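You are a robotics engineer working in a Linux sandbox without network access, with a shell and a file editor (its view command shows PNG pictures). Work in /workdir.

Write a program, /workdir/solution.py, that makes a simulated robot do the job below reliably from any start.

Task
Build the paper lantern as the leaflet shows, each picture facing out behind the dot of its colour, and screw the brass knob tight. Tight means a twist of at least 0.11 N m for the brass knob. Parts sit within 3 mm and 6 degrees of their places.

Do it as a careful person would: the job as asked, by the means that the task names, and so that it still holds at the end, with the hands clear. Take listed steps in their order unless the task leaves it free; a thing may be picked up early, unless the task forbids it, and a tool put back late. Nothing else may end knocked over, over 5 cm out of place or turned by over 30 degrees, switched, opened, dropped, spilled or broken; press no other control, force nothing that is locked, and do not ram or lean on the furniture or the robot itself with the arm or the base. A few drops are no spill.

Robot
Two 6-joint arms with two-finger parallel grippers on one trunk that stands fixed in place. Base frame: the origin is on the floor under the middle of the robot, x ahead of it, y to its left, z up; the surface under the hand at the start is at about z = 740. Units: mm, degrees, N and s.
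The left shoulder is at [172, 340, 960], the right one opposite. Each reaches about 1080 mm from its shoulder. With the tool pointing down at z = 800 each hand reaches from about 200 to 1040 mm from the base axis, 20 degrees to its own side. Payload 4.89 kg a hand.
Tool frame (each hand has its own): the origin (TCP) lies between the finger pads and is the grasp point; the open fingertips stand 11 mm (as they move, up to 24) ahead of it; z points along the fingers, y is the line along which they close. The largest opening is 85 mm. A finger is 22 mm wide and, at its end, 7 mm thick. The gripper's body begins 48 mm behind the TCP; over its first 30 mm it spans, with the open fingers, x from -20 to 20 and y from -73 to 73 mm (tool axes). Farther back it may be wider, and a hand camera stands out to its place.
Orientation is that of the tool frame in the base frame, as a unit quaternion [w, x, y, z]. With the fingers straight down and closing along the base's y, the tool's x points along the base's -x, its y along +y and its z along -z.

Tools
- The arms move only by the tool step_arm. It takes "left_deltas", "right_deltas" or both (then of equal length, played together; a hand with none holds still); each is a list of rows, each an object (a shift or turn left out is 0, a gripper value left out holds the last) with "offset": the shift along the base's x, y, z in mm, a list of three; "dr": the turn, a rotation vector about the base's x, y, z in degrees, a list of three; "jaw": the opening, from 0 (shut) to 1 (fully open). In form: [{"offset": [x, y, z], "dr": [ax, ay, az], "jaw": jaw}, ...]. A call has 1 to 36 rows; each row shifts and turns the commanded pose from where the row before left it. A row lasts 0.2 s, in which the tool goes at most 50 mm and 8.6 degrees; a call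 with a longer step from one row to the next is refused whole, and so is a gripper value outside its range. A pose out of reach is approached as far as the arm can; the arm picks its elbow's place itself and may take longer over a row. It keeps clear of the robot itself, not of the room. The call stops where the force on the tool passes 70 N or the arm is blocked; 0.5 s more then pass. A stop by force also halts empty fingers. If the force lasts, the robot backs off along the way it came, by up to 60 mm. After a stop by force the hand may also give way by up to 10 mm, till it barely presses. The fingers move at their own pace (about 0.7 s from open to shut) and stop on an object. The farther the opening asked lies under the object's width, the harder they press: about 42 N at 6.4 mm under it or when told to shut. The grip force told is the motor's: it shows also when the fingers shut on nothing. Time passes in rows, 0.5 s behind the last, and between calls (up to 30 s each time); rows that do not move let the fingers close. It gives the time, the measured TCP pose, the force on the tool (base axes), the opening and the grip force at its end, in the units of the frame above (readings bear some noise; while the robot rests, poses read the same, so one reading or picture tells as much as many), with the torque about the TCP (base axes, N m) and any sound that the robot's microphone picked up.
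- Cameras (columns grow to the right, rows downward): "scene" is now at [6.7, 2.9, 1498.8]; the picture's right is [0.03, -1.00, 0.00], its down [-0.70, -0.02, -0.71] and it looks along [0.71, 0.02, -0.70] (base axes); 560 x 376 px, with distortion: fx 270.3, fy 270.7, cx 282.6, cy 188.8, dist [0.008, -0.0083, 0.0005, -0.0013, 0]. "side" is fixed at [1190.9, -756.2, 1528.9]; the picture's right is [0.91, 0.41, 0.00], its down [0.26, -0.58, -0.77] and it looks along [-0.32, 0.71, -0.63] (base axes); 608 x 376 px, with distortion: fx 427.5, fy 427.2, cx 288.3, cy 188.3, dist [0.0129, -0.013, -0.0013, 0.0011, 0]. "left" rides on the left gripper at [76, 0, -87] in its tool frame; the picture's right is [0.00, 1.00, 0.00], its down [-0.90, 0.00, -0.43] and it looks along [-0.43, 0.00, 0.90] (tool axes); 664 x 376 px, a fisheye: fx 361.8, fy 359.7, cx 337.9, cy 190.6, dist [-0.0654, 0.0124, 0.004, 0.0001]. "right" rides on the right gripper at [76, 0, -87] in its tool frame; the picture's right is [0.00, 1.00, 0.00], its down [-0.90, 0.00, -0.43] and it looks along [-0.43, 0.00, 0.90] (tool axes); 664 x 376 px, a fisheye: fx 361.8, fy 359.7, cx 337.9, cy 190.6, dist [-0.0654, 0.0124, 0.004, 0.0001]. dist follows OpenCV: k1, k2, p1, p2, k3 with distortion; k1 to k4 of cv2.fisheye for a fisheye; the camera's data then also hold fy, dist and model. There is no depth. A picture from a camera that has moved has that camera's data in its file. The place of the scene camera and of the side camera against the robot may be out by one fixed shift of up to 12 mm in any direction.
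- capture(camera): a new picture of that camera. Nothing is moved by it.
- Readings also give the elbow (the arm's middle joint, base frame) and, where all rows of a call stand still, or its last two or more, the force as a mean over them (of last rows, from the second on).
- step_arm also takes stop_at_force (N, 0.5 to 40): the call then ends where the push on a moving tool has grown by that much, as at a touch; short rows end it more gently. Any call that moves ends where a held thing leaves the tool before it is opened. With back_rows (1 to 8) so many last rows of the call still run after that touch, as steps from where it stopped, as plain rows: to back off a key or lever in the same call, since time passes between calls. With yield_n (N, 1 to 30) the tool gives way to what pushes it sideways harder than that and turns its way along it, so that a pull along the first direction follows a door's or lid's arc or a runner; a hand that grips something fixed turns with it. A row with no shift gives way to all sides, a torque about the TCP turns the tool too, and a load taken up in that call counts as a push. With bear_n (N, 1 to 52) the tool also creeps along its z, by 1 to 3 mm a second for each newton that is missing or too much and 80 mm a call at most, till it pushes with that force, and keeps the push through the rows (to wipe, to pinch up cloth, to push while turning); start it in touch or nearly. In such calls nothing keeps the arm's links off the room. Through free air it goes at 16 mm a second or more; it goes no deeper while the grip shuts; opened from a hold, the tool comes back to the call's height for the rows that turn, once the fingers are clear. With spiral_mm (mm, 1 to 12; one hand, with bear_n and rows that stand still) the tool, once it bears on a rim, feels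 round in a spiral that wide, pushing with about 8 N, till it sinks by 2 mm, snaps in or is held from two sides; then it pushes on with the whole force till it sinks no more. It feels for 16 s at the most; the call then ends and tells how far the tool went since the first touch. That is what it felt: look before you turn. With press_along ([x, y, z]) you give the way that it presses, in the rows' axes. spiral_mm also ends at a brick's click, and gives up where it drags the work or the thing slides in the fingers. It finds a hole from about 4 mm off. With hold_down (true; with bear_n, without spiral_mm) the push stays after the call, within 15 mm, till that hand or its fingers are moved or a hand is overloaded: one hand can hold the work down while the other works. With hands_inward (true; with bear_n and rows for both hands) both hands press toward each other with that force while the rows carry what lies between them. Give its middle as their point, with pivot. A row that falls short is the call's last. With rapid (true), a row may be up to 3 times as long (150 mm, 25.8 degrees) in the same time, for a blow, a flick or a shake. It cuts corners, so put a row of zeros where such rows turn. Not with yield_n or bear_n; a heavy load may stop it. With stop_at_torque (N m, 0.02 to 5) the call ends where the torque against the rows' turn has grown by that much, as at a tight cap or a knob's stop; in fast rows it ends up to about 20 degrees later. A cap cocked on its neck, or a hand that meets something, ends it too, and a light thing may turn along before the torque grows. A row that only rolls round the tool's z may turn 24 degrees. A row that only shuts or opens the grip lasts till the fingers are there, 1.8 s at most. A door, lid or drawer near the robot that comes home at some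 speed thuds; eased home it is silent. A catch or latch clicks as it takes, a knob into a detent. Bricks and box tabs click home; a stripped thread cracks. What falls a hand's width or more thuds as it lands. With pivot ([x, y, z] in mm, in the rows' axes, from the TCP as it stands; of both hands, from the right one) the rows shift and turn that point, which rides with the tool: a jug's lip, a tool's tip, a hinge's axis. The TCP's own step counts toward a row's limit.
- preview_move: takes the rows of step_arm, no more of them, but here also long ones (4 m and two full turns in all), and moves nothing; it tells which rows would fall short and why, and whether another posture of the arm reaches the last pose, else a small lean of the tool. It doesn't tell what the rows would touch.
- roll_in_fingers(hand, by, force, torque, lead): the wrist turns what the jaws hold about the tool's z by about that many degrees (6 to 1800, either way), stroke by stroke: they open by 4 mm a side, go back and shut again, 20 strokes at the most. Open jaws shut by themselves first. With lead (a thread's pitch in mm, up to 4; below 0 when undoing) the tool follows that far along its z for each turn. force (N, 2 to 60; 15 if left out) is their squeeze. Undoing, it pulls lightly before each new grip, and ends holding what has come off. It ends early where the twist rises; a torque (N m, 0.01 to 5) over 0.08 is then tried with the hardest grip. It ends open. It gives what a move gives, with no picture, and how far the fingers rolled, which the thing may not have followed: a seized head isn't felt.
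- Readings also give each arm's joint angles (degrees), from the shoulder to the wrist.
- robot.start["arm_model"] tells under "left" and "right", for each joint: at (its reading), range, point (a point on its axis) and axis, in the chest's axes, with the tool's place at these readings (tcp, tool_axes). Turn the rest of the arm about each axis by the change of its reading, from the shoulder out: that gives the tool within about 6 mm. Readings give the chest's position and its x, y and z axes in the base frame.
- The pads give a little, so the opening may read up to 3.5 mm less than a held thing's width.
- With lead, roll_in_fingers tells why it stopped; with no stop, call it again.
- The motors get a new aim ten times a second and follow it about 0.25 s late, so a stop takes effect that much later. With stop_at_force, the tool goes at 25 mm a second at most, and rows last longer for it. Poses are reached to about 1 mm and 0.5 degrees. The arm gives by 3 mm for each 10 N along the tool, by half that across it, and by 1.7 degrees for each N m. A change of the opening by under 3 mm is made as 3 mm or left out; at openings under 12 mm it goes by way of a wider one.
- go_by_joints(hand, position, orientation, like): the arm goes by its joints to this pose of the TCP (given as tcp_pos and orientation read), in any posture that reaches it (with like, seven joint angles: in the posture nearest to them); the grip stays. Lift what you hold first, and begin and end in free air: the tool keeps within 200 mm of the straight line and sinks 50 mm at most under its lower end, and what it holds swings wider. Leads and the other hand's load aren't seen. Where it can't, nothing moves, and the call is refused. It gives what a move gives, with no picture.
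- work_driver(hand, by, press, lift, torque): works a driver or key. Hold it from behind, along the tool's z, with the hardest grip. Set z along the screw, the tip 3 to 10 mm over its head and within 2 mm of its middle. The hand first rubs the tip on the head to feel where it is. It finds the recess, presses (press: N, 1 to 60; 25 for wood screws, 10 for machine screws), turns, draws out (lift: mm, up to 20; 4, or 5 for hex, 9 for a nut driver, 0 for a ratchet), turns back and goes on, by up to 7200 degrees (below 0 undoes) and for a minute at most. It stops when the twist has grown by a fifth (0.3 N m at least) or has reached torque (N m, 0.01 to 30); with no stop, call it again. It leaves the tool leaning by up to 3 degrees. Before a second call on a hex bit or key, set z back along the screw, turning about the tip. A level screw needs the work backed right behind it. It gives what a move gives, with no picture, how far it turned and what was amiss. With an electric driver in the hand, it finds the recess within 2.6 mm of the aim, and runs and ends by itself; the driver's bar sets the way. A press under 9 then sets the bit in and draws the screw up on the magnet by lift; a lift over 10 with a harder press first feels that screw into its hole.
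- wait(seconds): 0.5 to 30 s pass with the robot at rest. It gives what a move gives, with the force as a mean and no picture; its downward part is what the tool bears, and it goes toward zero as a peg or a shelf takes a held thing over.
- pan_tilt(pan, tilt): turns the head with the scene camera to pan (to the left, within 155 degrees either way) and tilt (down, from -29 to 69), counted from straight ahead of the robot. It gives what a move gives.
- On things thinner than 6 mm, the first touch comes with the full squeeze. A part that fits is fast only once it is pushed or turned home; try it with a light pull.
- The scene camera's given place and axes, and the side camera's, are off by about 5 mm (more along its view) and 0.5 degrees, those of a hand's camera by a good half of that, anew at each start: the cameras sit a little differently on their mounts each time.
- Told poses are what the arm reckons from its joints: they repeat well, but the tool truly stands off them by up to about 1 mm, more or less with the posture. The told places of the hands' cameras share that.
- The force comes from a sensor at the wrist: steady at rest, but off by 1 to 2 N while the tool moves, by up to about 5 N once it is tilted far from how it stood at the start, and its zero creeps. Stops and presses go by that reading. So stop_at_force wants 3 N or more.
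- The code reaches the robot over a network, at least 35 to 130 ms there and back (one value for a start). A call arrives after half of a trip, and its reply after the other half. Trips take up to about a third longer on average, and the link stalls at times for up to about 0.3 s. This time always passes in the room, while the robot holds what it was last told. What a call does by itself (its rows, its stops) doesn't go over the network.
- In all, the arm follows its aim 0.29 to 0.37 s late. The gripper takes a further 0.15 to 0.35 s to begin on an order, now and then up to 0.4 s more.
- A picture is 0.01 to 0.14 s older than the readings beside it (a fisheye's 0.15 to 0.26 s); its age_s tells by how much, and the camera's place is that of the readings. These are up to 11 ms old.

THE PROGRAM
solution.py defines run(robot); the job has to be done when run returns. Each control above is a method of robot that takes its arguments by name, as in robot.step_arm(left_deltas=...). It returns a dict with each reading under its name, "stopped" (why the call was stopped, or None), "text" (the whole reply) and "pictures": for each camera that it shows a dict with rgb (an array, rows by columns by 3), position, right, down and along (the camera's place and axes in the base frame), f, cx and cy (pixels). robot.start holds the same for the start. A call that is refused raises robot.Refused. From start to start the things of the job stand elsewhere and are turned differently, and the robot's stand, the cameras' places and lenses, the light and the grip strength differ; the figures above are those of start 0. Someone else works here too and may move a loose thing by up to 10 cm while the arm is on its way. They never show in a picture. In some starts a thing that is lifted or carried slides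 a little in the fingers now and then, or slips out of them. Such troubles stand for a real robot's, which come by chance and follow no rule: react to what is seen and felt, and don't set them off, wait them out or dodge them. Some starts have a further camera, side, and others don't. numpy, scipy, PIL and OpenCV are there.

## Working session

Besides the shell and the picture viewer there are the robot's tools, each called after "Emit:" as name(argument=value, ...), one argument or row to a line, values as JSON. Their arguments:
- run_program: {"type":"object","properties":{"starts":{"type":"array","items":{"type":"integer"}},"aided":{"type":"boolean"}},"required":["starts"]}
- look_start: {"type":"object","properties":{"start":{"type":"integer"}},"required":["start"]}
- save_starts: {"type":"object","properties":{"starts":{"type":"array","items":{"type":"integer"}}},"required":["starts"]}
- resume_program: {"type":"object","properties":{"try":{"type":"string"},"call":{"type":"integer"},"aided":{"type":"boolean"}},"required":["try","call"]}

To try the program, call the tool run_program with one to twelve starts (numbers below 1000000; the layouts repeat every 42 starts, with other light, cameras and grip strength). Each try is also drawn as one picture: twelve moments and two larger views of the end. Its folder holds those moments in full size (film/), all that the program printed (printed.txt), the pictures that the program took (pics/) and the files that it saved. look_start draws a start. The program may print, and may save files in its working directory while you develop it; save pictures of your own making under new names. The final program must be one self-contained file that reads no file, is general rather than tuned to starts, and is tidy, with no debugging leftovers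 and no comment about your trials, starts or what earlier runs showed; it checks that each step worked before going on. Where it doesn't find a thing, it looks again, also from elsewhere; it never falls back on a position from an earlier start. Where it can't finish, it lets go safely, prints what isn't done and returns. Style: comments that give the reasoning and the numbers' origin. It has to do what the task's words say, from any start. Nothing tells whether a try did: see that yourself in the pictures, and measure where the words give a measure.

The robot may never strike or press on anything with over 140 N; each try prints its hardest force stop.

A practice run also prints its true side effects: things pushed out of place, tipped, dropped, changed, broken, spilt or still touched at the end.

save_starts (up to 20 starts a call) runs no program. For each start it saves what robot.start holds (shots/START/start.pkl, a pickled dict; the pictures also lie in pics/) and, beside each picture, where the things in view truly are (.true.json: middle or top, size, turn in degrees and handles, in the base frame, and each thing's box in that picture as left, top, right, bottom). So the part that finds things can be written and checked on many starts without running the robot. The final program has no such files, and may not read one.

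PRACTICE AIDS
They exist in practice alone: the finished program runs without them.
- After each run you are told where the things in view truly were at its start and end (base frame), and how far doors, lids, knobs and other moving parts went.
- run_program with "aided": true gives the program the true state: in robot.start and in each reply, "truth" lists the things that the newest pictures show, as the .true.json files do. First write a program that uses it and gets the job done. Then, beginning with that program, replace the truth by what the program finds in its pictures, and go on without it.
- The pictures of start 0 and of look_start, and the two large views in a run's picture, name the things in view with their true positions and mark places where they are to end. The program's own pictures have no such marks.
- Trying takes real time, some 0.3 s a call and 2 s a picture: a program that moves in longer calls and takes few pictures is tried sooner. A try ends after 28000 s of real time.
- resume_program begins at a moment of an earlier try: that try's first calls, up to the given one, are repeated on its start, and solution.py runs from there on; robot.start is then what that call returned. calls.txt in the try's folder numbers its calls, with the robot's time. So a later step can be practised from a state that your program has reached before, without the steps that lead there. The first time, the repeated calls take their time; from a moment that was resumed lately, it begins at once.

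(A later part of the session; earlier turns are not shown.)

```bash
cd /workdir/dev/src; cat 50_bench.py 60_grips.py
```

```text
# ----------------------------------------------------------------------------
# The hands, and what is known to stand on the table
# ----------------------------------------------------------------------------

OPEN = 85.0
LOW_THINGS = TABLE + 55  # free travel stays above this, so a small part that was moved unseen is not hit


class Lost(Trouble):
    """A part is not in the fingers, or not where it was last seen."""


class Hand:
    """An arm with its gripper and camera, and their latest readings."""

    def __init__(self, robot, name):
        self.robot, self.name, self.arm = robot, name, Arm(name)
        # The told poses are off: the camera's on its mount, the arm's as a whole, and with its posture.
        self.camera_error, self.arm_error, self.correction = np.eye(4), np.eye(4), np.eye(4)
        self.parking = shift(330, 430 * self.arm.side, 1130) @ fingers_down()  # high up beside the trunk
        self.load, self.grip = None, None  # the thing in the fingers, and the tool's pose in its frame
        self.read(robot.start)

    def read(self, reply):
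        w, x, y, z = reply[f"{self.name}_orientation"]
        self.told = shift(*reply[f"{self.name}_tcp_pos"])
        self.told[:3, :3] = Rotation.from_quat([x, y, z, w]).as_matrix()
        self.joints = np.delete(reply[f"{self.name}_joint angles"], 2)
        self.gap = reply[f"{self.name}_finger_gap"]
        self.torque = np.array(reply[f"{self.name}_wrist_torque"])

    @property
    def pose(self):
        return self.correction @ self.arm_error @ self.told

    def play(self, rows, **options):
        """Run rows in calls of the greatest length; gives why they were stopped, or None."""
        for first in range(0, len(rows), 36):
            reply = self.robot.step_arm(**{f"{self.name}_deltas": rows[first:first + 36]}, **options)
            self.read(reply)
            if self.load:
                self.load.pose = self.pose @ inv(self.grip)
                if not self.holds(self.load):
                    thing, self.load = self.load, None
                    raise Lost(f"the {thing.name} has left the fingers")
            if reply["stopped"]:
                return reply["stopped"]
        return None

    def holds(self, thing):
        """Whether the opening is the thing's width; the pads give by up to 3.5 mm."""
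        return -min(3.8, thing.kind.width / 2) < self.gap - thing.kind.width < 2.5

    def rows(self, poses, step=45.0, angle=8.0):
        """Rows that lead through the poses; they start from the measured pose, which takes out its error."""
        rows = []
        for A, B in zip([self.pose, *poses], poses):
            count = int(max(np.divide(apart(A, B), (step, angle)))) + 1
            rows += [{"offset": list((B[:3, 3] - A[:3, 3]) / count), "dr": list(rotvec(B @ inv(A)) / count)}
                     for _ in range(count)]
        return rows

    def move(self, *poses, step=45.0, opening=None):
        """Go through free air, and come to rest for a picture."""
        rows = self.rows(poses, step) + [{}, {}]
        if opening is not None:
            rows[0]["jaw"] = opening / OPEN
        stopped = self.play(rows)
        if stopped or apart(self.pose, poses[-1])[0] > 12:
            raise Trouble(f"the {self.name} arm did not get through: {stopped}")

    def feel(self, T, step, force):
        """Go straight to a pose unless something is touched; gives whether it was."""
        return bool(self.play(self.rows([T], step, 2.0) + [{}], stop_at_force=force))

    def rise(self, by):
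        self.move(shift(z=by) @ self.pose, step=12)

    def jaw(self, opening):
        self.play([{"jaw": opening / OPEN}])

    def look(self):
        return View(self.robot.capture(camera=self.name)["pictures"][self.name], self)

    def balls(self, opening=0.0):
        balls = [hand_balls(max(self.gap, opening))]
        for T, half, _ in self.load.kind.solids if self.load else ():
            filling = box_balls(half)
            balls.append(np.c_[apply(inv(self.grip) @ T, filling[:, :3]), filling[:, 3]])
        return np.concatenate(balls)


# Where a thing can be put: its pose there, how deep it sinks into the fit, and the things that form the fit.
Place = collections.namedtuple("Place", "pose entry supports")


class Thing:
    def __init__(self, kind, pose, place=None):
        self.kind, self.pose, self.name = kind, pose, kind.name
        self.place = place or Place(pose, 0.0, ())

    @property
    def solids(self):
        return [(self.pose @ T, half, is_round) for T, half, is_round in self.kind.solids]

    @property
    def blocks(self):
        return [(self.pose @ T, half) for T, half in self.kind.shape.blocks]

    @property
    def heights(self):
        """Its lowest and its highest point."""
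        z = [apply(T, CORNERS * half)[:, 2] for T, half, _ in self.solids]
        return np.min(z), np.max(z)


def slab(top):
    return cuboid(750, 900, 0, top, x=950)


def aimed(point, distance, heading, lean, sideways=0.0):
    """The tool pose from which the camera sees a point at that distance, in the middle or so far aside."""
    T = fingers_down(heading, lean)
    return shift(*point - apply(T @ CAMERA_MOUNT @ turn(y=sideways), (0, 0, distance))) @ T


class Bench:
    """The two hands and the things round them. One hand works while the other is parked."""

    def __init__(self, robot):
        self.hands = [Hand(robot, "left"), Hand(robot, "right")]
        self.things = []
        self.walls = []
        self.unknown = []  # solids that stand for what has not been looked at yet
        self.views = []  # the pictures of the table as it was found

    def all(self, *kinds):
        return [thing for thing in self.things if thing.kind in kinds]

    def blocks(self, *without):
        return [block for thing in self.things if thing not in without for block in thing.blocks]

    def room(self, hand, *without, floor=TABLE - 1.5):
        other = self.hands[hand is self.hands[0]]
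        solids = [solid for thing in self.things if thing not in without for solid in thing.solids]
        return Room([slab(floor), *self.walls, *self.unknown, *solids],
                    other.arm.balls(other.arm.joints(other.parking), hand_balls(OPEN))[0])

    def way(self, hand, T, opening=0.0):
        """Tool poses along a free way to T, or None. It leaves and enters tight spots from straight above."""
        room, balls = self.room(hand, hand.load, floor=LOW_THINGS), hand.balls(opening)
        up = way_up(hand.arm, hand.pose, balls, room) or [hand.joints]
        down = way_up(hand.arm, T, balls, room)[::-1]
        across = find_path(hand.arm, up[-1], down[0], balls, room) if down else None
        if across is None:
            return None
        corners, poses = up + across + down[1:], []
        for a, b in zip(corners, corners[1:]):
            distance, angle = apart(*hand.arm.forward([a, b])[0])
            count = int(max(np.abs(b - a).max() / 7, distance / 38, angle / 7)) + 2
            poses += list(hand.arm.forward(np.linspace(a, b, count))[0][1:])
        return poses[:-1] + [T]

    def park(self, hand):
        if apart(hand.pose, hand.parking)[0] > 20:
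            way = self.way(hand, hand.parking)
            if way is None:
                raise Trouble(f"the {hand.name} arm finds no free way back")
            hand.move(*way)

    def travel(self, hand, T, opening=None):
        """Take a hand to a pose round all that is known; gives whether there was a way."""
        self.park(self.hands[hand is self.hands[0]])
        hand.correction = np.eye(4)
        way = self.way(hand, T, opening or 0.0)
        if way:
            hand.move(*way, opening=opening)
        return bool(way)

    def viewpoints(self, hand, poses):
        """Those of the poses that the open hand reaches with room to spare."""
        reached = [(T, q) for T in poses for q in [hand.arm.joints(T)] if q is not None]
        if not reached:
            return []
        balls = hand.arm.balls([q for _, q in reached], hand_balls(OPEN))
        gaps = self.room(hand, floor=LOW_THINGS).clearance(balls)
        return [T for (T, _), gap in zip(reached, gaps) if gap > 25]

    def look_at(self, points, normals, distance, *without, tried=()):
        """A picture from where the most of these surface points show most squarely, and not as in those tried."""
        blocks, options = self.blocks(*without), []
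        poses = [aimed(points.mean(0), *aim) for aim in itertools.product(
            (distance, 1.3 * distance), range(0, 360, 20), (-40, -25, -10, 5, 20, 35), (-20, 0, 20))]
        for hand in self.hands:
            for T in self.viewpoints(hand, poses):
                camera = T @ CAMERA_MOUNT
                if all(np.linalg.norm(view.pose[:3, 3] - camera[:3, 3]) > 70 for view in tried):
                    x, y, z = apply(inv(camera), points).T
                    # The picture spans about 50 degrees to each side and 29 up and down.
                    seen = (abs(x) < z) & (abs(y) < 0.48 * z) & ~hidden(
                        points, camera[:3, 3], blocks + [(T @ B, half) for B, half in finger_blocks(OPEN)])
                    facing = np.clip((unit(camera[:3, 3] - points) * normals).sum(1), 0, 0.7)
                    effort = 1 + apart(hand.pose, T)[0] / 4000 + apart(hand.pose, T)[1] / 1000
                    options.append((np.sum(seen * facing / np.sqrt(abs(z))) / effort, hand, T))
        for _, hand, T in sorted(options, key=lambda option: -option[0])[:20]:
            if self.travel(hand, T, OPEN):
                return hand.look()
        raise Trouble("no camera can be brought to look at " + str(np.round(points.mean(0))))
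# ----------------------------------------------------------------------------
# Choosing a hand and a grip
# ----------------------------------------------------------------------------

Grip = collections.namedtuple("Grip", "pose cost blind")
Plan = collections.namedtuple("Plan", "cost hand grip goal place")
NO_PLAN = Plan(np.inf, None, None, None, None)
ROUND, SQUARE = range(0, 360, 20), range(0, 360, 90)


def pinch(width, low, lean):
    """The tool's pose in a thing's frame, with the pads over its axis and their lowest corner at the height low."""
    back = 9.0  # the pads bear this far behind the tips
    height = low + back * np.cos(np.radians(lean)) + 11 * abs(np.sin(np.radians(lean)))
    return shift(z=height) @ fingers_down(0, lean) @ shift(z=back - fingertip(width))


def handle(kind, width, squeeze, spare, low, headings, most_lean, offsets=(0,), spots=(np.eye(4),)):
    """The jaws shut to squeeze under the thing's width and open to spare over it.

    A lean or an offset along the heading buys reach at some cost. Leaning back hides the
    thing's lower end from the camera, which costs more where it has to be fitted in."""
    kind.width, kind.shut, kind.opening = width, max(width - squeeze, 0), width + spare
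    kind.grips = [Grip(spot @ turn(z=heading) @ shift(offset) @ pinch(width, low, lean),
                       (lean / 20) ** 2 + 3 * abs(offset) / kind.radius, (min(lean, 0) / 10) ** 2)
                  for spot in spots for heading in headings for offset in offsets
                  for lean in range(-most_lean, most_lean + 1, 5)]


# The fingers stay above the candle's ring; they take posts and panels by their upper ends,
# the frame by one bar, the lid by its boss and the knob by its collar.
handle(CANDLE, 38, 6, 24, 14, ROUND, 50, (0, -6))
handle(CHIMNEY, 55, 5, 24, 38, ROUND, 50, (0, -6))
handle(POST, 18, 8, 13, 93, SQUARE, 45)
handle(PANEL, 4.2, 5, 16, 86, (0, 180), 60, (0, -12, 12))
handle(FRAME, 22, 8, 20, 1.5, (0, 180), 45, (0, -22, 22), [T @ shift(0, 49) for T in QUARTERS])
handle(LID, 26, 8, 20, 13.5, SQUARE, 50)
handle(KNOB, 24.8, 8, 18, 2, ROUND, 35)
handle(LYING_KNOB, 24.8, 8, 18, 2, (), 0)
# On its side the knob is taken from over its tip, with the fingertips 6 mm past its axis. The
# least angle to that axis, 68 degrees, leaves the fingers' corners 1 mm over the table.
LYING_KNOB.grips = [Grip(shift(-6, 0, 7) @ fingers_down(0, -angle) @ shift(z=-fingertip(24.8)), abs(angle - 103) / 30,
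                         (angle - 68) / 6) for angle in range(68, 135, 5)]


def strain(hand, room, poses, opening):
    """What it costs to stand at these poses with that opening: near the joints' ends, or near other things."""
    joints = [hand.arm.joints(T) for T in poses]
    if any(q is None for q in joints):
        return np.inf
    balls = hand.arm.balls(joints, hand_balls(opening))
    gap = np.min(room.gaps(balls) / np.clip(balls[..., 3] / 12, 1, 4))  # links want more room than fingers
    spare = np.minimum(joints - JOINT_LOW, JOINT_HIGH - joints).min()
    return np.inf if gap < 1 else 6 / gap + 3 * max(1 - spare / 20, 0) ** 2 + abs(joints[0][5]) / 300


def headroom(thing, grip, entry=0.0):
    """How far the tool rises to take its open fingers, or the thing, clear of the place where the thing rests."""
    tips = apply(thing.pose @ grip, [(x, 0, fingertip(thing.kind.opening)) for x in (-11, 11)])[:, 2].min()
    low, high = thing.heights
    return max(high + 14 - tips, LOW_THINGS + 8 - min(low, tips), entry + 15)


class Planner:
    """Plans for one thing among the others as they stand; each tool pose is judged only once."""

    def __init__(self, bench, thing):
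        self.kind, self.known = thing.kind, {}
        self.rooms = {hand: bench.room(hand, thing) for hand in bench.hands}
        self.grips = sorted(thing.kind.grips, key=lambda grip: grip.cost)

    def cost_at(self, hand, pose, grip, entry):
        tool = pose @ grip
        key = hand, entry, *np.round(tool[:3], 2).ravel()
            self.known[key] = np.inf
            if hand.arm.joints(tool) is not None:
                rise = headroom(Thing(self.kind, pose), grip, entry)
                line = [shift(z=z) @ tool for z in (0, rise, rise / 2, 12)]
                self.known[key] = strain(hand, self.rooms[hand], line, self.kind.opening)

    def plan(self, start, place, most=np.inf):
        """The least costly hand, grip and goal for a straight lift from one place and a straight descent into another."""
        best, goals = NO_PLAN, variants(self.kind, place)
        for (grip, cost, blind), hand in itertools.product(self.grips, self.rooms):
            cost += blind * (place.entry > 0)
            if cost < most:
                cost += self.cost_at(hand, start.pose, grip, start.entry)
            for goal in goals:
                if cost < most and cost + self.cost_at(hand, goal, grip, place.entry) < most:
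                    best = Plan(cost + self.cost_at(hand, goal, grip, place.entry), hand, grip, goal, place)
                    most = best.cost
        return best


def variants(kind, place):
    """The poses in a place in which a thing of this kind looks the same."""
    pose = place.pose
    upright = kind is LYING_KNOB and tilt_of(pose) < 45
    return [shift(*pose[:3, 3]) @ turn(z=a) @ shift(*-pose[:3, 3]) @ pose
            for a in range(0, 360, 20 if upright else kind.period or 20)]


def slots_of(holder):
    _, slots, depth = HOLDERS[holder.kind]
    return [Place(holder.pose @ T, depth, (holder,)) for T in slots]


def sockets_of(base):
    return [Place(base.pose @ T, SOCKET_DEPTH, (base,)) for T in SOCKETS]


def stopovers(bench, thing):
    """Places to put a thing down so as to take it anew: free slots and sockets, or free spots of table."""
    if thing.kind in (POST, PANEL):
        places = [place for holder in bench.all(*HOLDERS) if HOLDERS[holder.kind][0] is thing.kind
                  for place in slots_of(holder)] + sockets_of(*bench.all(BASE)) * (thing.kind is POST)
        return [place._replace(pose=place.pose @ T) for place in places
                for T in (QUARTERS if thing.kind is POST else QUARTERS[::2])
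                if all(apart(place.pose, other.pose)[0] > 20 for other in bench.all(thing.kind) if other is not thing)]
    spots = np.array([(x, y, TABLE + 10) for x in range(450, 851, 25) for y in range(-450, 451, 25)], float)
    balls = np.c_[spots, np.zeros(len(spots))][:, None]
    gaps = bench.room(bench.hands[0], thing, floor=0).clearance(balls) - 1.42 * thing.kind.radius
    # Roomy spots at an easy distance from the robot come first, and among those the nearer ones.
    merit = (np.minimum(gaps, 110) - 0.3 * abs(spots[:, 0] - 650)
             - 0.05 * np.linalg.norm(spots - thing.pose[:3, 3], axis=1))
    places = []
    while len(places) < 6 and merit[gaps > 30].max(initial=-np.inf) > -np.inf:
        spot = spots[np.where(gaps > 30, merit, -np.inf).argmax()]
        places.append(spot)
        merit[np.linalg.norm(spots - spot, axis=1) < 120] = -np.inf
    return [Place(standing(x, y, TABLE, yaw) @ thing.kind.rest, 0.0, ()) for x, y, _ in places
            for yaw in range(0, thing.kind.period or 1, 45)]


def choose(bench, thing, seat, later=()):
    """The plan for a thing's next move: to its seat, or to a stopover where that makes it much easier.

    later holds the things that will stand in the lantern by the time this one goes in."""
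    now, start = Planner(bench, thing), thing.place._replace(pose=thing.pose)
    bench.things += later
    then, places = Planner(bench, thing), stopovers(bench, thing)
    del bench.things[len(bench.things) - len(later):]
    best = then.plan(start, seat)
    most = best.cost - 6  # a second pick is worth as much as a lean of 50 degrees
    for place in places:
        second = then.plan(place, seat, most)
        if second.hand:
            first = now.plan(start, place, most - second.cost)
            if first.hand:
                best, most = first, first.cost + second.cost - 0.5
    return best
```

```bash
cd /workdir/dev/src; cat 70_survey.py 75_watch.py
```

```text
# ----------------------------------------------------------------------------
# Looking over the table
# ----------------------------------------------------------------------------

SURE = 0.2  # things that are there score 0.3 to 0.8 in find, look-alikes under 0.2
# Measured tints of the panels' plain backs, and the hues (angles from that tint) of the dots and pictures.
PLAIN = np.array([0.22, -0.01])
HUES = {"green": 200, "purple": 80, "red": 10, "yellow": -82}


def walls_at(right, left):
    return [cuboid(1500, 100, 0, 2500, y=y) for y in (right - 100, left + 100)]


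def overview(bench, aside=0):
    """Pictures from high up that cover the table about twice over, each hand taking its own half."""
    views = []
    for hand in bench.hands:
        for x, y, z, lean in ((520, 140, 1120, -10), (730, 140, 1075, -5), (760, 420, 1075, -10), (500, 420, 1110, -10)):
            if bench.travel(hand, shift(x - aside, (y - aside) * hand.arm.side, z) @ fingers_down(0, lean), OPEN):
                views.append(hand.look())
    return views


def table_ends(views):
    """The least and the greatest y at which the green top is seen."""
    x, y = np.meshgrid(np.arange(400.0, 1000, 20), np.arange(-900.0, 901, 10), indexing="ij")
    points, green = np.stack([x.ravel(), y.ravel(), np.full(x.size, TABLE)], -1), np.zeros(x.size, bool)
    for view in views:
        green |= view.shows(points) & (view.shares(points, ["table"]) > 0.5)
    ends = y[0][green.reshape(x.shape).mean(0) > 0.3]
    return ends.min(initial=-560), ends.max(initial=560)


def cover(things):
    """Boxes that keep the things, with some room round them, out of a search for something else."""
    return [(T, half + 8) for thing in things for T, half, _ in thing.solids]


def discover(bench, kind):
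    """The pose of a thing not yet known; where it does not show well enough, the table is seen from elsewhere."""
    for aside in (70, -50, 120, None):
        pose, score = find(kind, bench.views, cover(bench.things))
        if score > SURE:
            return pose
        if aside is not None:
            bench.views += overview(bench, aside)
    raise Trouble(f"no {kind.name} is to be seen")


def circle_base(bench, hand, base):
    """Five pictures of the base. The more the tool's turn differs between them, the more they tell."""
    options = bench.viewpoints(hand, [aimed(apply(base.pose, (0, 0, BASE_TOP)), *aim) for aim in itertools.product(
        (280, 310, 350), range(0, 360, 30), (-20, 0, 20))])
    poses = [min(options, key=lambda T: apart(T, fingers_down())[1] + T[2, 3] / 4)] if options else []
    while 0 < len(poses) < 5:
        poses.append(max(options, key=lambda T: min(min(apart(T, other)[1], 100) + 50 * np.linalg.norm(
            T[:3, 2] - other[:3, 2]) for other in poses) - T[2, 3] / 4))
    return [hand.look() for T in sorted(poses, key=lambda T: hand.arm.joints(T)[5]) if bench.travel(hand, T, OPEN)]


def calibrate(hand, base, views):
    """Measure how the camera sits on the hand from its pictures of the base; gives the base's pose for this arm."""
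    sights = []
    for view in views:
        if view.hand is hand and view.shows(apply(base.pose, rectangle(66, 66, BASE_TOP))).all():
            ray = unit(base.pose[:3, 3] - view.pose[:3, 3])
            pose, _ = sweep(BASE.shape, [view], [shift(*depth * ray) @ base.pose @ turn(z=a) for a in range(-4, 5, 2)
                                                 for depth in range(-8, 9, 4)], 14)
            for _ in range(2):
                pose, support = refine(BASE.shape, [view], pose, [5, 5, 5, 2, 2, 2], reaches=(4, 3, 2, 1.5))
            if support > 0.6:
                sights.append((view.told, inv(view.pose) @ pose))
    if len(sights) < 4:
        raise Trouble(f"the {hand.name} camera does not get a good sight of the base")

    def misfits(values):
        """Six values move the camera and six the base. Each misfit is divided by what may be expected of it."""
        rows = [values / [4, 4, 4, 0.4, 0.4, 0.4, 20, 20, 1, 0.1, 0.1, 10]]
        for told, seen in sights:
            error = inv(base.pose @ small_move(values[6:])) @ told @ small_move(values[:6]) @ seen
            rows += [error[:3, 3] / 0.7, rotvec(error) / [0.25, 0.25, 0.1] / (np.linalg.norm(seen[:3, 3]) / 300) ** 2]
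        return np.concatenate(rows)

    values = optimize.least_squares(misfits, np.zeros(12), loss="soft_l1").x
    hand.camera_error = small_move(values[:6])
    return base.pose @ shift(*values[6:9]) @ turn(z=values[11])


def colour_at(views, points, normal, blocks):
    """The tint of a flat patch, counted from the plain one, and how well it was seen (1 is a good sight)."""
    total, weight = np.zeros(2), 1e-6
    for view in views:
        facing = unit(view.pose[:3, 3] - points.mean(0)) @ normal
        seen = view.shows(points, blocks)
        if facing > 0.2 and seen.mean() > 0.3:
            worth = seen.mean() ** 2 * min(facing / 0.5, 1) * 300 / np.linalg.norm(view.pose[:3, 3] - points.mean(0))
            total += worth * (sample(view.tints, view.pixels(points[seen])[None])[0, :, :2].mean(0) - PLAIN)
            weight += worth
    return total / weight, weight


def name_colours(tints):
    """The four colours' names, shared out over four tints so that the hues agree best."""
    hues = np.radians(list(HUES.values()))
    match = unit(np.array(tints)) @ [np.cos(hues), np.sin(hues)]
    return [list(HUES)[k] for k in optimize.linear_sum_assignment(match, maximize=True)[1]]


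def read_dots(base, views):
    """For each colour, the turn from the base's x to its dot."""
    tints = [colour_at(views, apply(base.pose @ T, circle(2.5, DOT[2], DOT[0])), UP, [])[0] for T in QUARTERS]
    return dict(zip(name_colours(tints), QUARTERS))


def read_picture(bench, panel, views):
    """Turn a panel's pose so that its picture faces along -y; gives the picture's tint."""
    window = [(x, -2.2, z) for x in range(-30, 31, 4) for z in range(28, 91, 4)]
    faces = [(apply(panel.pose @ T, window), -(panel.pose @ T)[:3, 1]) for T in QUARTERS[::2]]
    tried = []
    for _ in range(5):
        tints, weights = zip(*(colour_at(views, *face, bench.blocks(panel)) for face in faces))
        # Pictures lie 0.25 and more from the plain tint, backs under 0.08.
        strengths = np.linalg.norm(tints, axis=1)
        front = np.argmax(strengths)
        if strengths[front] > 0.13 and weights[front] > 0.5:
            panel.pose = panel.pose @ QUARTERS[2 * front]
            return tints[front]
        points, normal = faces[front if strengths[front] > 0.13 else np.argmin(weights)]
        tried.append(bench.look_at(points, normal, 250, panel, tried=tried))
        views.append(tried[-1])
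    raise Trouble("a panel's picture cannot be made out")


def dark_line(view, face, blocks):
    """For the post's face at +x of this pose: how much darker (log) a line near its middle is, and its width in pixels."""
    points = apply(face, [[(9, y, z) for y in range(-7, 8)] for z in range(30, 119, 4)])
    seen = view.shows(points.reshape(-1, 3), blocks).reshape(points.shape[:2]).all(1)
    if seen.sum() < 6 or (view.pose[:3, 3] - points[0, 0]) @ face[:3, 0] < 0:
        return 0.0, 0.0
    pixels = view.pixels(points[seen])
    profile = np.median(sample(view.tints, pixels)[..., 2], 0)
    across = unit(pixels[-1, 7] - pixels[0, 7])[::-1] * [1, -1]
    return (max(min(profile[:k].max(), profile[k + 1:].max()) - profile[k] for k in range(4, 11)),
            np.median(abs((pixels[:, -1] - pixels[:, 0]) @ across)))


def read_grooves(bench, post, views):
    """Turn a post's pose so that its grooves face along x and y. Of two opposite faces just one has a groove."""
    blocks, lines, tried, fresh = bench.blocks(post), np.zeros((4, 2)), [], list(views)
    for _ in range(7):
        for view in fresh:
            pose, _ = sweep(post.kind.shape, [view], [post.pose], 4, blocks)
            pose, support = refine(post.kind.shape, [view], pose, [1, 1, 0, 0, 0, 1], blocks)
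            if support > 0.55:
                lines = np.maximum(lines, [dark_line(view, pose @ T, blocks) for T in QUARTERS])
        # The grain of a plain face makes lines up to 0.24. A groove makes 0.4 and more, unless lit from the front.
        darkness, width = lines.T
        way = np.maximum(darkness[:2], 0.24) - np.maximum(darkness[2:], 0.24)
        if abs(way).min() > 0.15:
            post.kind, post.pose = POST, post.pose @ turn(z=np.degrees(np.arctan2(*np.sign(way)[::-1])) - 45)
            return
        unclear = [k for k in range(4) if abs(way[k % 2]) <= 0.15]
        faces = [post.pose @ QUARTERS[k] for k in [k for k in unclear if width[k] < 12] or unclear]
        points = np.concatenate([apply(face, [(9.5, 0, z) for z in range(30, 119, 20)]) for face in faces])
        fresh = [bench.look_at(points, np.repeat(np.array(faces)[:, :3, 0], 5, 0), 210, tried=tried)]
        tried += fresh
        views += fresh
    raise Trouble("a post's grooves cannot be made out")


def survey(bench):
    """Find every thing, which way the posts and panels face, and the dots; gives the dots."""
    for hand in bench.hands:
        hand.rise(max(1110 - hand.pose[2, 3], 0))
    # Until it is found, the leaflet, 270 mm high, may stand anywhere before the robot.
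    bench.unknown, bench.walls = [cuboid(535, 420, TABLE, TABLE + 270, x=765)], walls_at(-560, 560)
    bench.views = overview(bench)
    right, left = table_ends(bench.views)
    bench.walls = walls_at(right - 30, left + 30)  # a wall may stand behind either end of the table
    for kind in (BASE, LEAFLET):
        bench.things.append(Thing(kind, discover(bench, kind)))
    base, leaflet = bench.things
    bench.unknown = [slab(TABLE + 140)]  # no part is taller than a post in its holder
    close = [view for hand in bench.hands[::-1] for view in circle_base(bench, hand, base)]
    poses = [calibrate(hand, base, close + bench.views) for hand in bench.hands]
    base.pose = between(*poses, 0.5)
    base.pose[2, 3] = TABLE
    base.place = Place(base.pose, 0.0, ())
    for hand, pose in zip(bench.hands, poses):
        hand.arm_error = shift(*(base.pose - pose)[:3, 3])
    leaflet.pose = settle(LEAFLET, bench.views, leaflet.pose, 8, (-1, 0, 1), [])[0]
    for kind, part in ((POST_HOLDER, PLAIN_POST), (PANEL_HOLDER, PANEL), (PANEL_HOLDER, PANEL)):
        holder = Thing(kind, discover(bench, filled(kind, [(part, T) for T in HOLDERS[kind][1]])))
        bench.things += [holder] + [Thing(part, place.pose, place) for place in slots_of(holder)]
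    for kind in (FRAME, LID, CANDLE, CHIMNEY, LYING_KNOB):
        bench.things.append(Thing(kind, discover(bench, kind)))
    bench.unknown = []
    views = list(bench.views)
    for post in bench.all(PLAIN_POST):
        read_grooves(bench, post, views)
    panels = bench.all(PANEL)
    for panel, colour in zip(panels, name_colours([read_picture(bench, panel, views) for panel in panels])):
        panel.name = f"{colour} panel"
    return read_dots(base, close)
# ----------------------------------------------------------------------------
# Keeping track of things at close range
# ----------------------------------------------------------------------------

SEEN = 0.56  # close up, 0.65 and more of a thing's outline lies on edges; 0.5 at most where it is not there


def group_of(bench, thing):
    """The things that move as one with this one, the leading one first, and the kind that they form."""
    holders = [support for support in thing.place.supports if support.kind in HOLDERS]
    if not holders:
        return [thing], thing.kind
    holder = holders[0]
    parts = [part for part in bench.things if holder in part.place.supports]
    return [holder, *parts], filled(holder.kind, [(part.kind, inv(holder.pose) @ part.pose) for part in parts])


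def move_group(group, pose):
    motion = pose @ inv(group[0].pose)
    for thing in group:
        thing.pose = motion @ thing.pose


def confirm(bench, thing, view, reach):
    """Measure the pose of a resting thing anew; raises Lost where the view does not show it there."""
    group, kind = group_of(bench, thing)
    turns = (0, -4, 4) if kind.period and kind.radius < 50 else (0,)
    pose, support = settle(kind, [view], group[0].pose @ inv(kind.rest), reach, turns, bench.blocks(*group))
    if support > SEEN:
        move_group(group, pose)
    if support > SEEN and len(group) > 1:
        # A part has about a millimetre of play in its slot.
        thing.pose, support = refine(thing.kind.shape, [view], thing.pose, [0.7, 0.7, 0, 0.5, 0.5, 1.5],
                                     bench.blocks(thing))
    if support <= SEEN:
        raise Lost(f"the {thing.name} is not where it was")


def search(bench, thing):
    """Find a thing that has been moved: round its last place first, then all over the table."""
    group, kind = group_of(bench, thing)
    others = [other for other in bench.things if other not in group]
    x, y = group[0].pose[:2, 3]
    reach = 130 + kind.radius  # it may have been moved by 100 mm
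    bench.unknown = [cuboid(reach, reach, TABLE, TABLE + np.ptp(thing.heights) + 10, x, y, is_round=True)]
    around = np.array([point for radius in (50, 110) for point in circle(radius, TABLE + 5, x, y)])
    views = []
    for attempt in range(6):
        if attempt < 4:
            views.append(bench.look_at(around, UP, 330, *group, tried=views))
            area = x - reach, x + reach, y - reach, y + reach
        else:
            views += overview(bench, 70 * (attempt - 4))
            area = TABLE_AREA
        pose, score = find(kind, views, cover(others), area)
        if score > SURE and attempt > 0:
            move_group(group, pose)
            bench.unknown = []
            return
    raise Trouble(f"the {thing.name} is nowhere to be seen")


def look_at_lantern(bench, hand):
    """A picture whose pose, and with it the hand's, is corrected by where it shows the fixed base."""
    view, (base,) = hand.look(), bench.all(BASE)
    seen, _ = refine(BASE.shape, [view], base.pose, [1.2, 1.2, 1, 0.15, 0.15, 0.2], bench.blocks(base),
                     reaches=(4, 3, 2, 1.5))
    view.correction = hand.correction = base.pose @ inv(seen) @ hand.correction
    if hand.load:
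        hand.load.pose = hand.pose @ inv(hand.grip)
    return view


def better_fit(shape, views, T, guesses, reach, spreads, blocks, about=None, **options):
    """Fit from the expected pose and from the best one nearby; the second has to be clearly better to count."""
    near = refine(shape, views, T, spreads, blocks, about)
    far = refine(shape, views, sweep(shape, views, guesses, reach, blocks, **options)[0], spreads, blocks, about)
    return far if far[1] > near[1] + 0.04 else near


def follow(bench, part, views):
    """Measure a built-in part anew, which may have shifted within its play; gives whether it was seen."""
    spreads = [0.7, 0.7, 0.2, 0.5, 0.5, 2] if part.kind in (POST, PANEL) else [1.5, 1.5, 0.5, 0.5, 0.5, 1.5]
    pose, support = better_fit(part.kind.shape, views, part.pose, [part.pose], 5, spreads, bench.blocks(part))
    if support > SEEN:
        part.pose = pose
    return support > SEEN


def measure_grip(bench, hand, view):
    """Measure how the held thing sits: it can slide along the pads and turn between them."""
    thing = hand.load
    pads = hand.pose @ shift(z=fingertip(hand.gap) - 9)
    guesses = [pads @ turn(y=a) @ inv(pads) @ thing.pose for a in (0, -3, 3, -6, 6, -9, 9, -12, 12)]
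    pose, support = better_fit(thing.kind.shape, [view], thing.pose, guesses, 10, [0.7, 0.5, 0.7, 0.7, 1, 0.7],
                               bench.blocks(thing), pads, axes=(pads[:3, 0], pads[:3, 2]))
    if support > 0.45:
        thing.pose, hand.grip = pose, inv(pose) @ hand.pose


def sway(place, before):
    """The level motion that takes a place's mouth along with its supports, from their poses `before`."""
    old, new = [], []
    for support, pose in zip(place.supports, before):
        height = place.pose[2, 3] + place.entry - pose[2, 3]
        corners = rectangle(support.kind.radius, support.kind.radius, height)
        old += list(apply(pose, corners) @ [1, 1j, 0])
        new += list(apply(support.pose, corners) @ [1, 1j, 0])
    middle, moved = np.mean(old), np.mean(new)
    angle = np.angle(np.sum((np.array(new) - moved) * np.conj(np.array(old) - middle)), deg=True)
    return standing(moved.real, moved.imag, 0, angle) @ shift(-middle.real, -middle.imag)
```

```bash
cd /workdir/dev/src; cat 80_moves.py 85_knob.py 89_job.py; cd ..; cat main.py hooks.py cfg.json
```

```text
# ----------------------------------------------------------------------------
# Taking and placing
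# ----------------------------------------------------------------------------

TOUCH = 4.0  # N; the force reading is off by up to 2 N while the tool moves
# The tightest fit, panel in groove, has 0.6 mm of play to each side: taps 0.9 mm apart cannot miss it.
TAPS = sorted(itertools.product(0.9 * np.arange(-2, 3), repeat=2), key=lambda tap: np.hypot(tap[0], 1.1 * tap[1]))[:21]


def take(bench, thing, plan):
    """Pick a thing up and lift it clear, looking at it on the way down."""
    hand, kind = plan.hand, thing.kind
    rise = headroom(thing, plan.grip)
    if not bench.travel(hand, shift(z=rise) @ thing.pose @ plan.grip, kind.opening):
        raise Trouble(f"there is no free way to the {thing.name}")
    confirm(bench, thing, hand.look(), 8)
    hand.move(shift(z=rise - 2) @ thing.pose @ plan.grip)
    if hand.feel(shift(z=3) @ thing.pose @ plan.grip, 5, 1.5 * TOUCH):
        raise Lost(f"the fingers met something on their way to the {thing.name}")
    confirm(bench, thing, hand.look(), 4)
    hand.move(thing.pose @ plan.grip)
    # The closing pads centre the thing and square it up; the other errors stay in the grip.
    error = inv(thing.pose @ plan.grip) @ hand.pose
    hand.jaw(kind.shut)
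    if not hand.holds(thing):
        raise Lost(f"the fingers closed to {hand.gap:.0f} mm, not on the {thing.name}")
    hand.load, hand.grip = thing, plan.grip @ shift(error[0, 3], 0, error[2, 3]) @ turn(y=rotvec(error)[1])
    rise = headroom(thing, plan.grip, thing.place.entry)
    if hand.feel(shift(z=rise) @ thing.pose @ hand.grip, 5, 20):
        raise Trouble(f"the {thing.name} does not come free")
    thing.place = Place(thing.pose, 0.0, ())


def aim(bench, hand, place, goal):
    """Look at the held thing and at its place; gives the pose in which it should meet the place's mouth."""
    in_lantern = any(support.kind not in HOLDERS for support in place.supports)
    view = look_at_lantern(bench, hand) if in_lantern else hand.look()
    measure_grip(bench, hand, view)
    before = [support.place.pose if in_lantern else support.pose for support in place.supports]
    for support in place.supports:
        if support.kind in HOLDERS:
            confirm(bench, support, view, 4)
        elif support.kind is not BASE:
            follow(bench, support, [view])
    return sway(place, before) @ goal if place.supports else goal


def feel_in(hand, mouth, goal, entry):
    """Lower the held thing through the mouth of its place; gives whether it came to rest all the way down."""
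    def lower(pose, height, step, force):
        return hand.feel(shift(z=height) @ pose @ hand.grip, step, force)

    def height():
        return hand.load.pose[2, 3] - goal[2, 3]

    doubt = min(2.5, entry / 2) or 2.5  # of the height, which rests on the measured grip
    # Each short step takes out the error that the one before has left.
    if any(lower(mouth, *stage, TOUCH) for stage in ((entry + 4, 5), (entry + 2, 1), (max(entry - 8, -3), 1))):
        if entry and height() > entry - doubt:
            return False
    if height() > 15:
        lower(goal, 4, 5, 3 * TOUCH)  # grooves rub
    for _ in range(2):
        if height() > 1 or apart(hand.load.pose, goal)[0] > 1.5:
            lower(goal, -3, 1, 1.5 * TOUCH)
    return height() < doubt


def let_go(hand):
    """Open the fingers and rise clear of what they held."""
    thing, hand.load = hand.load, None
    hand.jaw(thing.kind.opening)
    hand.rise(headroom(thing, hand.grip))


def put(bench, hand, place, goal):
    """Carry the held thing to a place, feel it in and let go."""
    thing = hand.load
    if not bench.travel(hand, shift(z=headroom(Thing(thing.kind, goal), hand.grip, place.entry)) @ goal @ hand.grip):
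        raise Trouble(f"there is no free way for the {thing.name}")
    for count, (a, b) in enumerate(TAPS[:1] + TAPS):
        if count % 5 == 1 or not count:
            mouth = aim(bench, hand, place, goal)
        # Along its own plane a panel is led by the posts' tapered tops, so its second search is a turn.
        tap = shift(y=a) @ (turn(z=np.degrees(b / PITCH)) if thing.kind is PANEL else shift(b))
        if feel_in(hand, mouth @ tap, goal @ tap, place.entry):
            let_go(hand)
            thing.pose, thing.place = goal, place._replace(pose=goal)
            return
        hand.rise(goal[2, 3] + place.entry + 7 - thing.pose[2, 3])
    raise Trouble(f"the {thing.name} does not go in")


def recover(bench, hand, thing, trouble, origin):
    """After a failed move: put a held thing back, or find one that is lost."""
    if hand.load:
        try:
            put(bench, hand, origin, origin.pose)
        except Lost as further:
            trouble = further
    if isinstance(trouble, Lost):
        hand.rise(max(thing.heights[1] + 50 - hand.pose[2, 3], 20))
        search(bench, thing)


def install(bench, thing, seat, later=()):
    """Bring a thing to its seat and see that it stands there. With `later`, only as far as a stopover."""
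    for _ in range(8):
        plan = choose(bench, thing, seat, later)
        if not plan.hand:
            raise Trouble(f"no hand can bring the {thing.name} to its place")
        if later and plan.place is seat:
            return
        origin = thing.place._replace(pose=thing.pose)
        try:
            take(bench, thing, plan)
            put(bench, plan.hand, plan.place, plan.goal)
            if plan.place is seat:
                view = look_at_lantern(bench, plan.hand)
                for support in seat.supports:
                    if support.kind is not BASE:
                        follow(bench, support, [view])
                if not follow(bench, thing, [view]):
                    raise Lost(f"the {thing.name} is not seen in its place")
                return
        except Trouble as trouble:
            print(f"Trying again: {trouble}.")
            recover(bench, plan.hand, thing, trouble, origin)
    raise Trouble(f"the {thing.name} could not be put in")
# ----------------------------------------------------------------------------
# Screwing the knob on
# ----------------------------------------------------------------------------

THREAD, TURNS = 1.0, 6  # mm a turn, and turns from the thread's start to the lid, as measured
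TIGHT = 0.16  # N m: the 0.11 that is asked, and a margin for the reading


def wrist_stroke(bench, knob):
    """A hand, and its grips from the start to the end of a clockwise stroke round the lantern's axis.

    No stroke is near a half turn, so each new grip centres the wobbly lantern in another direction."""
    planner, axis, options = Planner(bench, knob), knob.place.pose @ shift(z=-THREAD * TURNS), []
    for hand, lean, span, first in itertools.product(bench.hands, range(0, 36, 5), (270, 120, 90, 60), range(0, 360, 15)):
        grips = [turn(z=a) @ pinch(KNOB.width, 3, lean) for a in np.arange(first, first - span - 1, -7.5)]
        costs = [planner.cost_at(hand, axis, grip, 0.0) for grip in grips[::2]]
        if max(costs) < np.inf and np.abs(np.diff([hand.arm.joints(axis @ grip) for grip in grips[::2]], axis=0)).max() < 40:
            options.append((max(costs) / 3 + lean / 10 + 240 / span, hand, [axis @ grip for grip in grips]))
    if not options:
        raise Trouble("no hand can turn the knob")
    return min(options, key=lambda option: option[0])[1:]


def tighten(hand, stroke):
    """Go on along a stroke in small steps; gives whether the twist has reached its measure."""
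    here = np.argmin([apart(hand.pose, T)[1] for T in stroke])
    twists = [0.0]
    for A, B in zip(stroke[here:here + 4], stroke[here + 1:]):
        for share in (0.25, 0.5, 0.75, 1.0):
            hand.play(hand.rows([shift(z=-0.5) @ between(A, B, share)]) + [{}])
            twists.append(hand.torque[2])
            # The twist stays level over some 10 degrees and then rises steeply.
            if abs(twists[-1]) > 2 * TIGHT or np.abs(twists[-3:]).min() > TIGHT:
                return True
    return False


def screw(bench, knob):
    """Turn the knob from above, stroke by stroke, until it is tight."""
    knob.kind = KNOB
    hand, stroke = wrist_stroke(bench, knob)
    if not bench.travel(hand, shift(z=headroom(knob, inv(knob.pose) @ stroke[0])) @ stroke[0], KNOB.opening):
        raise Trouble("there is no free way to the knob")
    if not follow(bench, knob, [look_at_lantern(bench, hand)]):
        raise Lost("the knob does not stand on the lid")
    aside = shift(*(knob.pose - knob.place.pose)[:2, 3])
    if hand.feel(aside @ stroke[0], 5, TOUCH):
        raise Lost("the fingers met something on their way to the knob")
    for _ in range(int(1.6 * TURNS * 360 / (7.5 * (len(stroke) - 1)))):
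        hand.jaw(KNOB.shut)
        if not hand.holds(knob):
            raise Lost("the knob does not stand on the lid")
        # The hand sinks a little more than the thread, which presses the knob on with about 2 N.
        sinking = [shift(z=-z) @ T for z, T in zip(np.linspace(0, 1, len(stroke)), stroke)]
        tight = hand.play(hand.rows(sinking[1:]), stop_at_torque=TIGHT / 2) and tighten(hand, stroke)
        hand.jaw(KNOB.opening)
        if tight:
            knob.pose = knob.place.pose @ shift(z=-THREAD * TURNS)
            hand.rise(60)
            return
        here = np.argmin([apart(hand.pose, T)[1] for T in stroke])
        if np.allclose(stroke[0][:3, 2], -UP):
            # Only the last joint turns, so the way back may be quick.
            hand.play(hand.rows(stroke[:here + 1:3][::-1], angle=25) + [{}], rapid=True)
            here = 0
        hand.move(*stroke[here::-1])
    raise Trouble("the knob turns without getting tight")
# ----------------------------------------------------------------------------
# The job
# ----------------------------------------------------------------------------

def build(bench, dots, done):
    """The leaflet's steps. Heights and the depths of the fits are from the kit's measured sizes."""
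    base, candle, chimney, frame, lid, knob = (bench.all(kind)[0] for kind in (
        BASE, CANDLE, CHIMNEY, FRAME, LID, LYING_KNOB))
    posts, panels = bench.all(POST), {panel.name.split()[0]: panel for panel in bench.all(PANEL)}
    sockets = sorted(sockets_of(base), key=lambda place: -place.pose[0, 3])  # the near posts would be in the way
    sides = {colour: base.pose @ dots[colour] @ turn(z=90) @ shift(0, -PITCH, BASE_TOP) for colour in HUES}
    top = {frame: Place(base.pose @ shift(z=128), 9.0, tuple(posts)),
           lid: Place(base.pose @ shift(z=131.5), 7.0, (frame,)),
           knob: Place(base.pose @ shift(z=163), 4.0, (lid,))}

    def step(thing, seat):
        if thing not in done:
            install(bench, thing, seat)
            done.append(thing)

    # A part that the grown lantern would put out of reach is fetched nearer while it can be.
    later = [Thing(POST, place.pose) for place in sockets] + [Thing(PANEL, pose) for pose in sides.values()]
    for thing, seat in top.items():
        if not done:
            install(bench, thing, seat, later)
        later = later + [Thing(thing.kind, seat.pose)]
    for thing in (candle, chimney):
        step(thing, Place(base.pose @ shift(z=BASE_TOP), 8.0, (base,)))
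    for socket in sockets[sum(post in done for post in posts):]:
        step(min((post for post in posts if post not in done),
                 key=lambda post: Planner(bench, post).plan(post.place._replace(pose=post.pose), socket).cost), socket)
    for colour in ("green", "purple", "red", "yellow"):
        beside = sorted(posts, key=lambda post: apart(post.pose, sides[colour])[0])[:2]
        step(panels[colour], Place(sides[colour], 110.5, tuple(beside)))
    for thing, seat in top.items():
        step(thing, seat)
    screw(bench, knob)


def run(robot):
    bench, done = Bench(robot), []
    try:
        build(bench, survey(bench), done)
        print("The lantern is built and its knob is tight.")
    except (Trouble, robot.Refused) as trouble:
        print(f"Not finished: {trouble}. Put in so far: {', '.join(thing.name for thing in done) or 'nothing'}.")
    for hand in bench.hands:
        bench.park(hand)
"""Development driver: the real sources, plus logging, checkpoints and comparison with the truth."""
import sys,glob,pickle,time,os,traceback,json
sys.path.insert(0,'/workdir/dev')
for _f in sorted(glob.glob('/workdir/dev/src/[1-8]*.py')): exec(compile(open(_f).read(),_f,'exec'))
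from devtools import Logged
np.set_printoptions(precision=1,suppress=True,linewidth=170)
exec(open('/workdir/dev/hooks.py').read())
CFG=json.load(open('/workdir/dev/cfg.json'))
R=None; STATE={}
def log(*a):
    R.log.write(' '.join(str(x) for x in a)+'\n'); R.log.flush()
def six(D): return '(%.1f %.1f %.1f|%.1f %.1f %.1f)'%(*D[:3,3],*rotvec(D))
KN={k:v for k,v in list(globals().items()) if isinstance(v,Kind)}; NK={v:k for k,v in KN.items()}
def truth_of(thing):
    c=[t for t in R.seen if t['name'].endswith(thing.name.split()[-1] if 'holder' not in thing.name else thing.name)]
    if not c: return 'T-'
    t=min(c,key=lambda t:np.linalg.norm(np.array(t['centre'][:2])-thing.pose[:2,3]))
    h={'post':65,'panel':53.8,'frame':5.2,'lid':17.5,'knob':16.5,'candle':25,'chimney':33}.get(thing.kind.name,0)
    return 'T[%s d%s yaw %s/%.0f tilt %s/%.1f]'%(t['name'].split()[0],apply(thing.pose,(0,0,h))-t['centre'],t['yaw'],yaw_of(thing.pose),t['tilt'],tilt_of(thing.pose))
def dump(bench):
    ix=lambda t:bench.things.index(t)
    return dict(things=[(NK[t.kind],t.pose,t.name,t.place.pose,t.place.entry,[ix(s) for s in t.place.supports]) for t in bench.things],walls=bench.walls,
        cam=[h.camera_error for h in bench.hands],corr=[h.correction for h in bench.hands],arm=[h.arm_error for h in bench.hands],load=[(ix(h.load),h.grip) if h.load else None for h in bench.hands],
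        dots=STATE.get('dots'),done=[ix(t) for t in STATE.get('done',[])],n=R.n)
def restore(bench,d):
    bench.things=[Thing(KN[k],p) for k,p,*_ in d['things']]; bench.walls=d['walls']
    for t,(k,p,n,pp,e,s) in zip(bench.things,d['things']): t.name=n; t.place=Place(pp,e,tuple(bench.things[i] for i in s))
    for h,c,k,l,a in zip(bench.hands,d['cam'],d['corr'],d['load'],d['arm']):
        h.arm_error=a; h.camera_error=c; h.correction=k
        if l: h.load,h.grip=bench.things[l[0]],l[1]
def wrap(name,before=None,after=None):
    f=globals()[name]
    def g(*a,**k):
        t0=time.process_time(); pre=before(*a,**k) if before else None
        try: r=f(*a,**k)
        except Trouble as e: log('   !!',name,type(e).__name__,e); raise
        if after: after(r,pre,time.process_time()-t0,*a,**k)
        return r
    globals()[name]=g
SUP=[]
wrap('refine',after=lambda r,p,dt,*a,**k:SUP.append(r[1]))
def sup():
    s='sup '+' '.join('%.2f'%x for x in SUP[-3:]); SUP.clear(); return s
wrap('find',after=lambda r,p,dt,kind,*a,**k:log('   find',kind.name,r[0][:3,3],'%.0f score %.2f %.1fs'%(yaw_of(r[0]),r[1],dt)))
wrap('calibrate',after=lambda r,p,dt,h,base,v:log('   cal',h.name,six(h.camera_error),six(r)))
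wrap('read_grooves',after=lambda r,p,dt,b,t,v:log('   grooves',t.pose[:3,3],'%.0f'%yaw_of(t.pose),len(v)))
wrap('read_picture',after=lambda r,p,dt,b,t,v:log('   picture',t.pose[:3,3],'%.0f'%yaw_of(t.pose),np.round(r*100),len(v)))
wrap('choose',after=lambda p,_,dt,b,t,seat,later=():log('== choose',t.name,t.pose[:3,3],'later' if later else '',p.hand and '%s lean %.0f cost %.1f %s'%(p.hand.name,np.degrees(np.arcsin(-p.grip[2,0])),p.cost,'SEAT' if p.place is seat else p.goal[:3,3]),'%.1fs'%dt))
wrap('confirm',lambda b,t,v,r:(SUP.clear(),t.pose)[1],lambda r,p,dt,b,t,v,_:log('   confirm',t.name,six(inv(p)@t.pose),sup(),truth_of(t)))
wrap('follow',lambda b,t,v:(SUP.clear(),t.pose)[1],lambda r,p,dt,b,t,v:log('   follow',t.name,r,'moved',six(inv(p)@t.pose),'off',six(inv(t.place.pose)@t.pose),sup(),truth_of(t)))
wrap('measure_grip',lambda b,h,v:(SUP.clear(),h.grip)[1],lambda r,p,dt,b,h,v:log('   grip',h.load.name,six(p@inv(h.grip)),sup(),truth_of(h.load)))
def _lal(v,p,dt,b,h):
    log('   lantern',six(inv(b.all(BASE)[0].pose)@h.correction@b.all(BASE)[0].pose),sup()); pickle.dump(dump(b),open('cap/%04d.state'%R.n,'wb'))
wrap('look_at_lantern',lambda *a:SUP.clear(),_lal)
_feel=Hand.feel
def feel(s,T,step,force):
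    r=_feel(s,T,step,force)
    if s.load: log('      tip err',six(inv(T@inv(s.grip))@s.load.pose))
    return r
Hand.feel=feel
_look=Hand.look
def look(s):
    v=_look(s)
    if STATE.get('dots'): pickle.dump(dump(STATE['bench']),open('cap/%04d.state'%R.n,'wb'))
    return v
Hand.look=look
def checkpoint(bench,*a,**k):
    h=bench.hands[0]; h.play([{}]); pickle.dump(dump(bench),open('state_%04d.pkl'%R.n,'wb')); log('CHECKPOINT',R.n)
if CFG.get('checkpoints'): wrap('install',checkpoint); wrap('screw',checkpoint)
_survey=survey
def survey(bench):
    STATE['bench']=bench
    if CFG.get('resume'):
        d=pickle.load(open(glob.glob('/workdir/runs/'+CFG['resume'])[0],'rb')); restore(bench,d); R.n=d['n']; STATE['dots']=d['dots']; STATE['done0']=[bench.things[i] for i in d['done']]
    else: STATE['dots']=_survey(bench)
    return STATE['dots']
_build=build
def build(bench,dots,done):
    STATE['done']=done; done+=STATE.get('done0',[]); return _build(bench,dots,done)
_run=run
def run(robot):
    global R
    R=Logged(robot,False); t0=time.time()
    if CFG.get('patch'): exec(open(CFG['patch']).read(),globals())
    try: _run(R)
    except Exception: print(traceback.format_exc()[-1500:])
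    print('calls',R.n,'clock %.0f real %.0f cpu %.0f'%(R.last['clock'],time.time()-t0,time.process_time()))
{"checkpoints":true}
```

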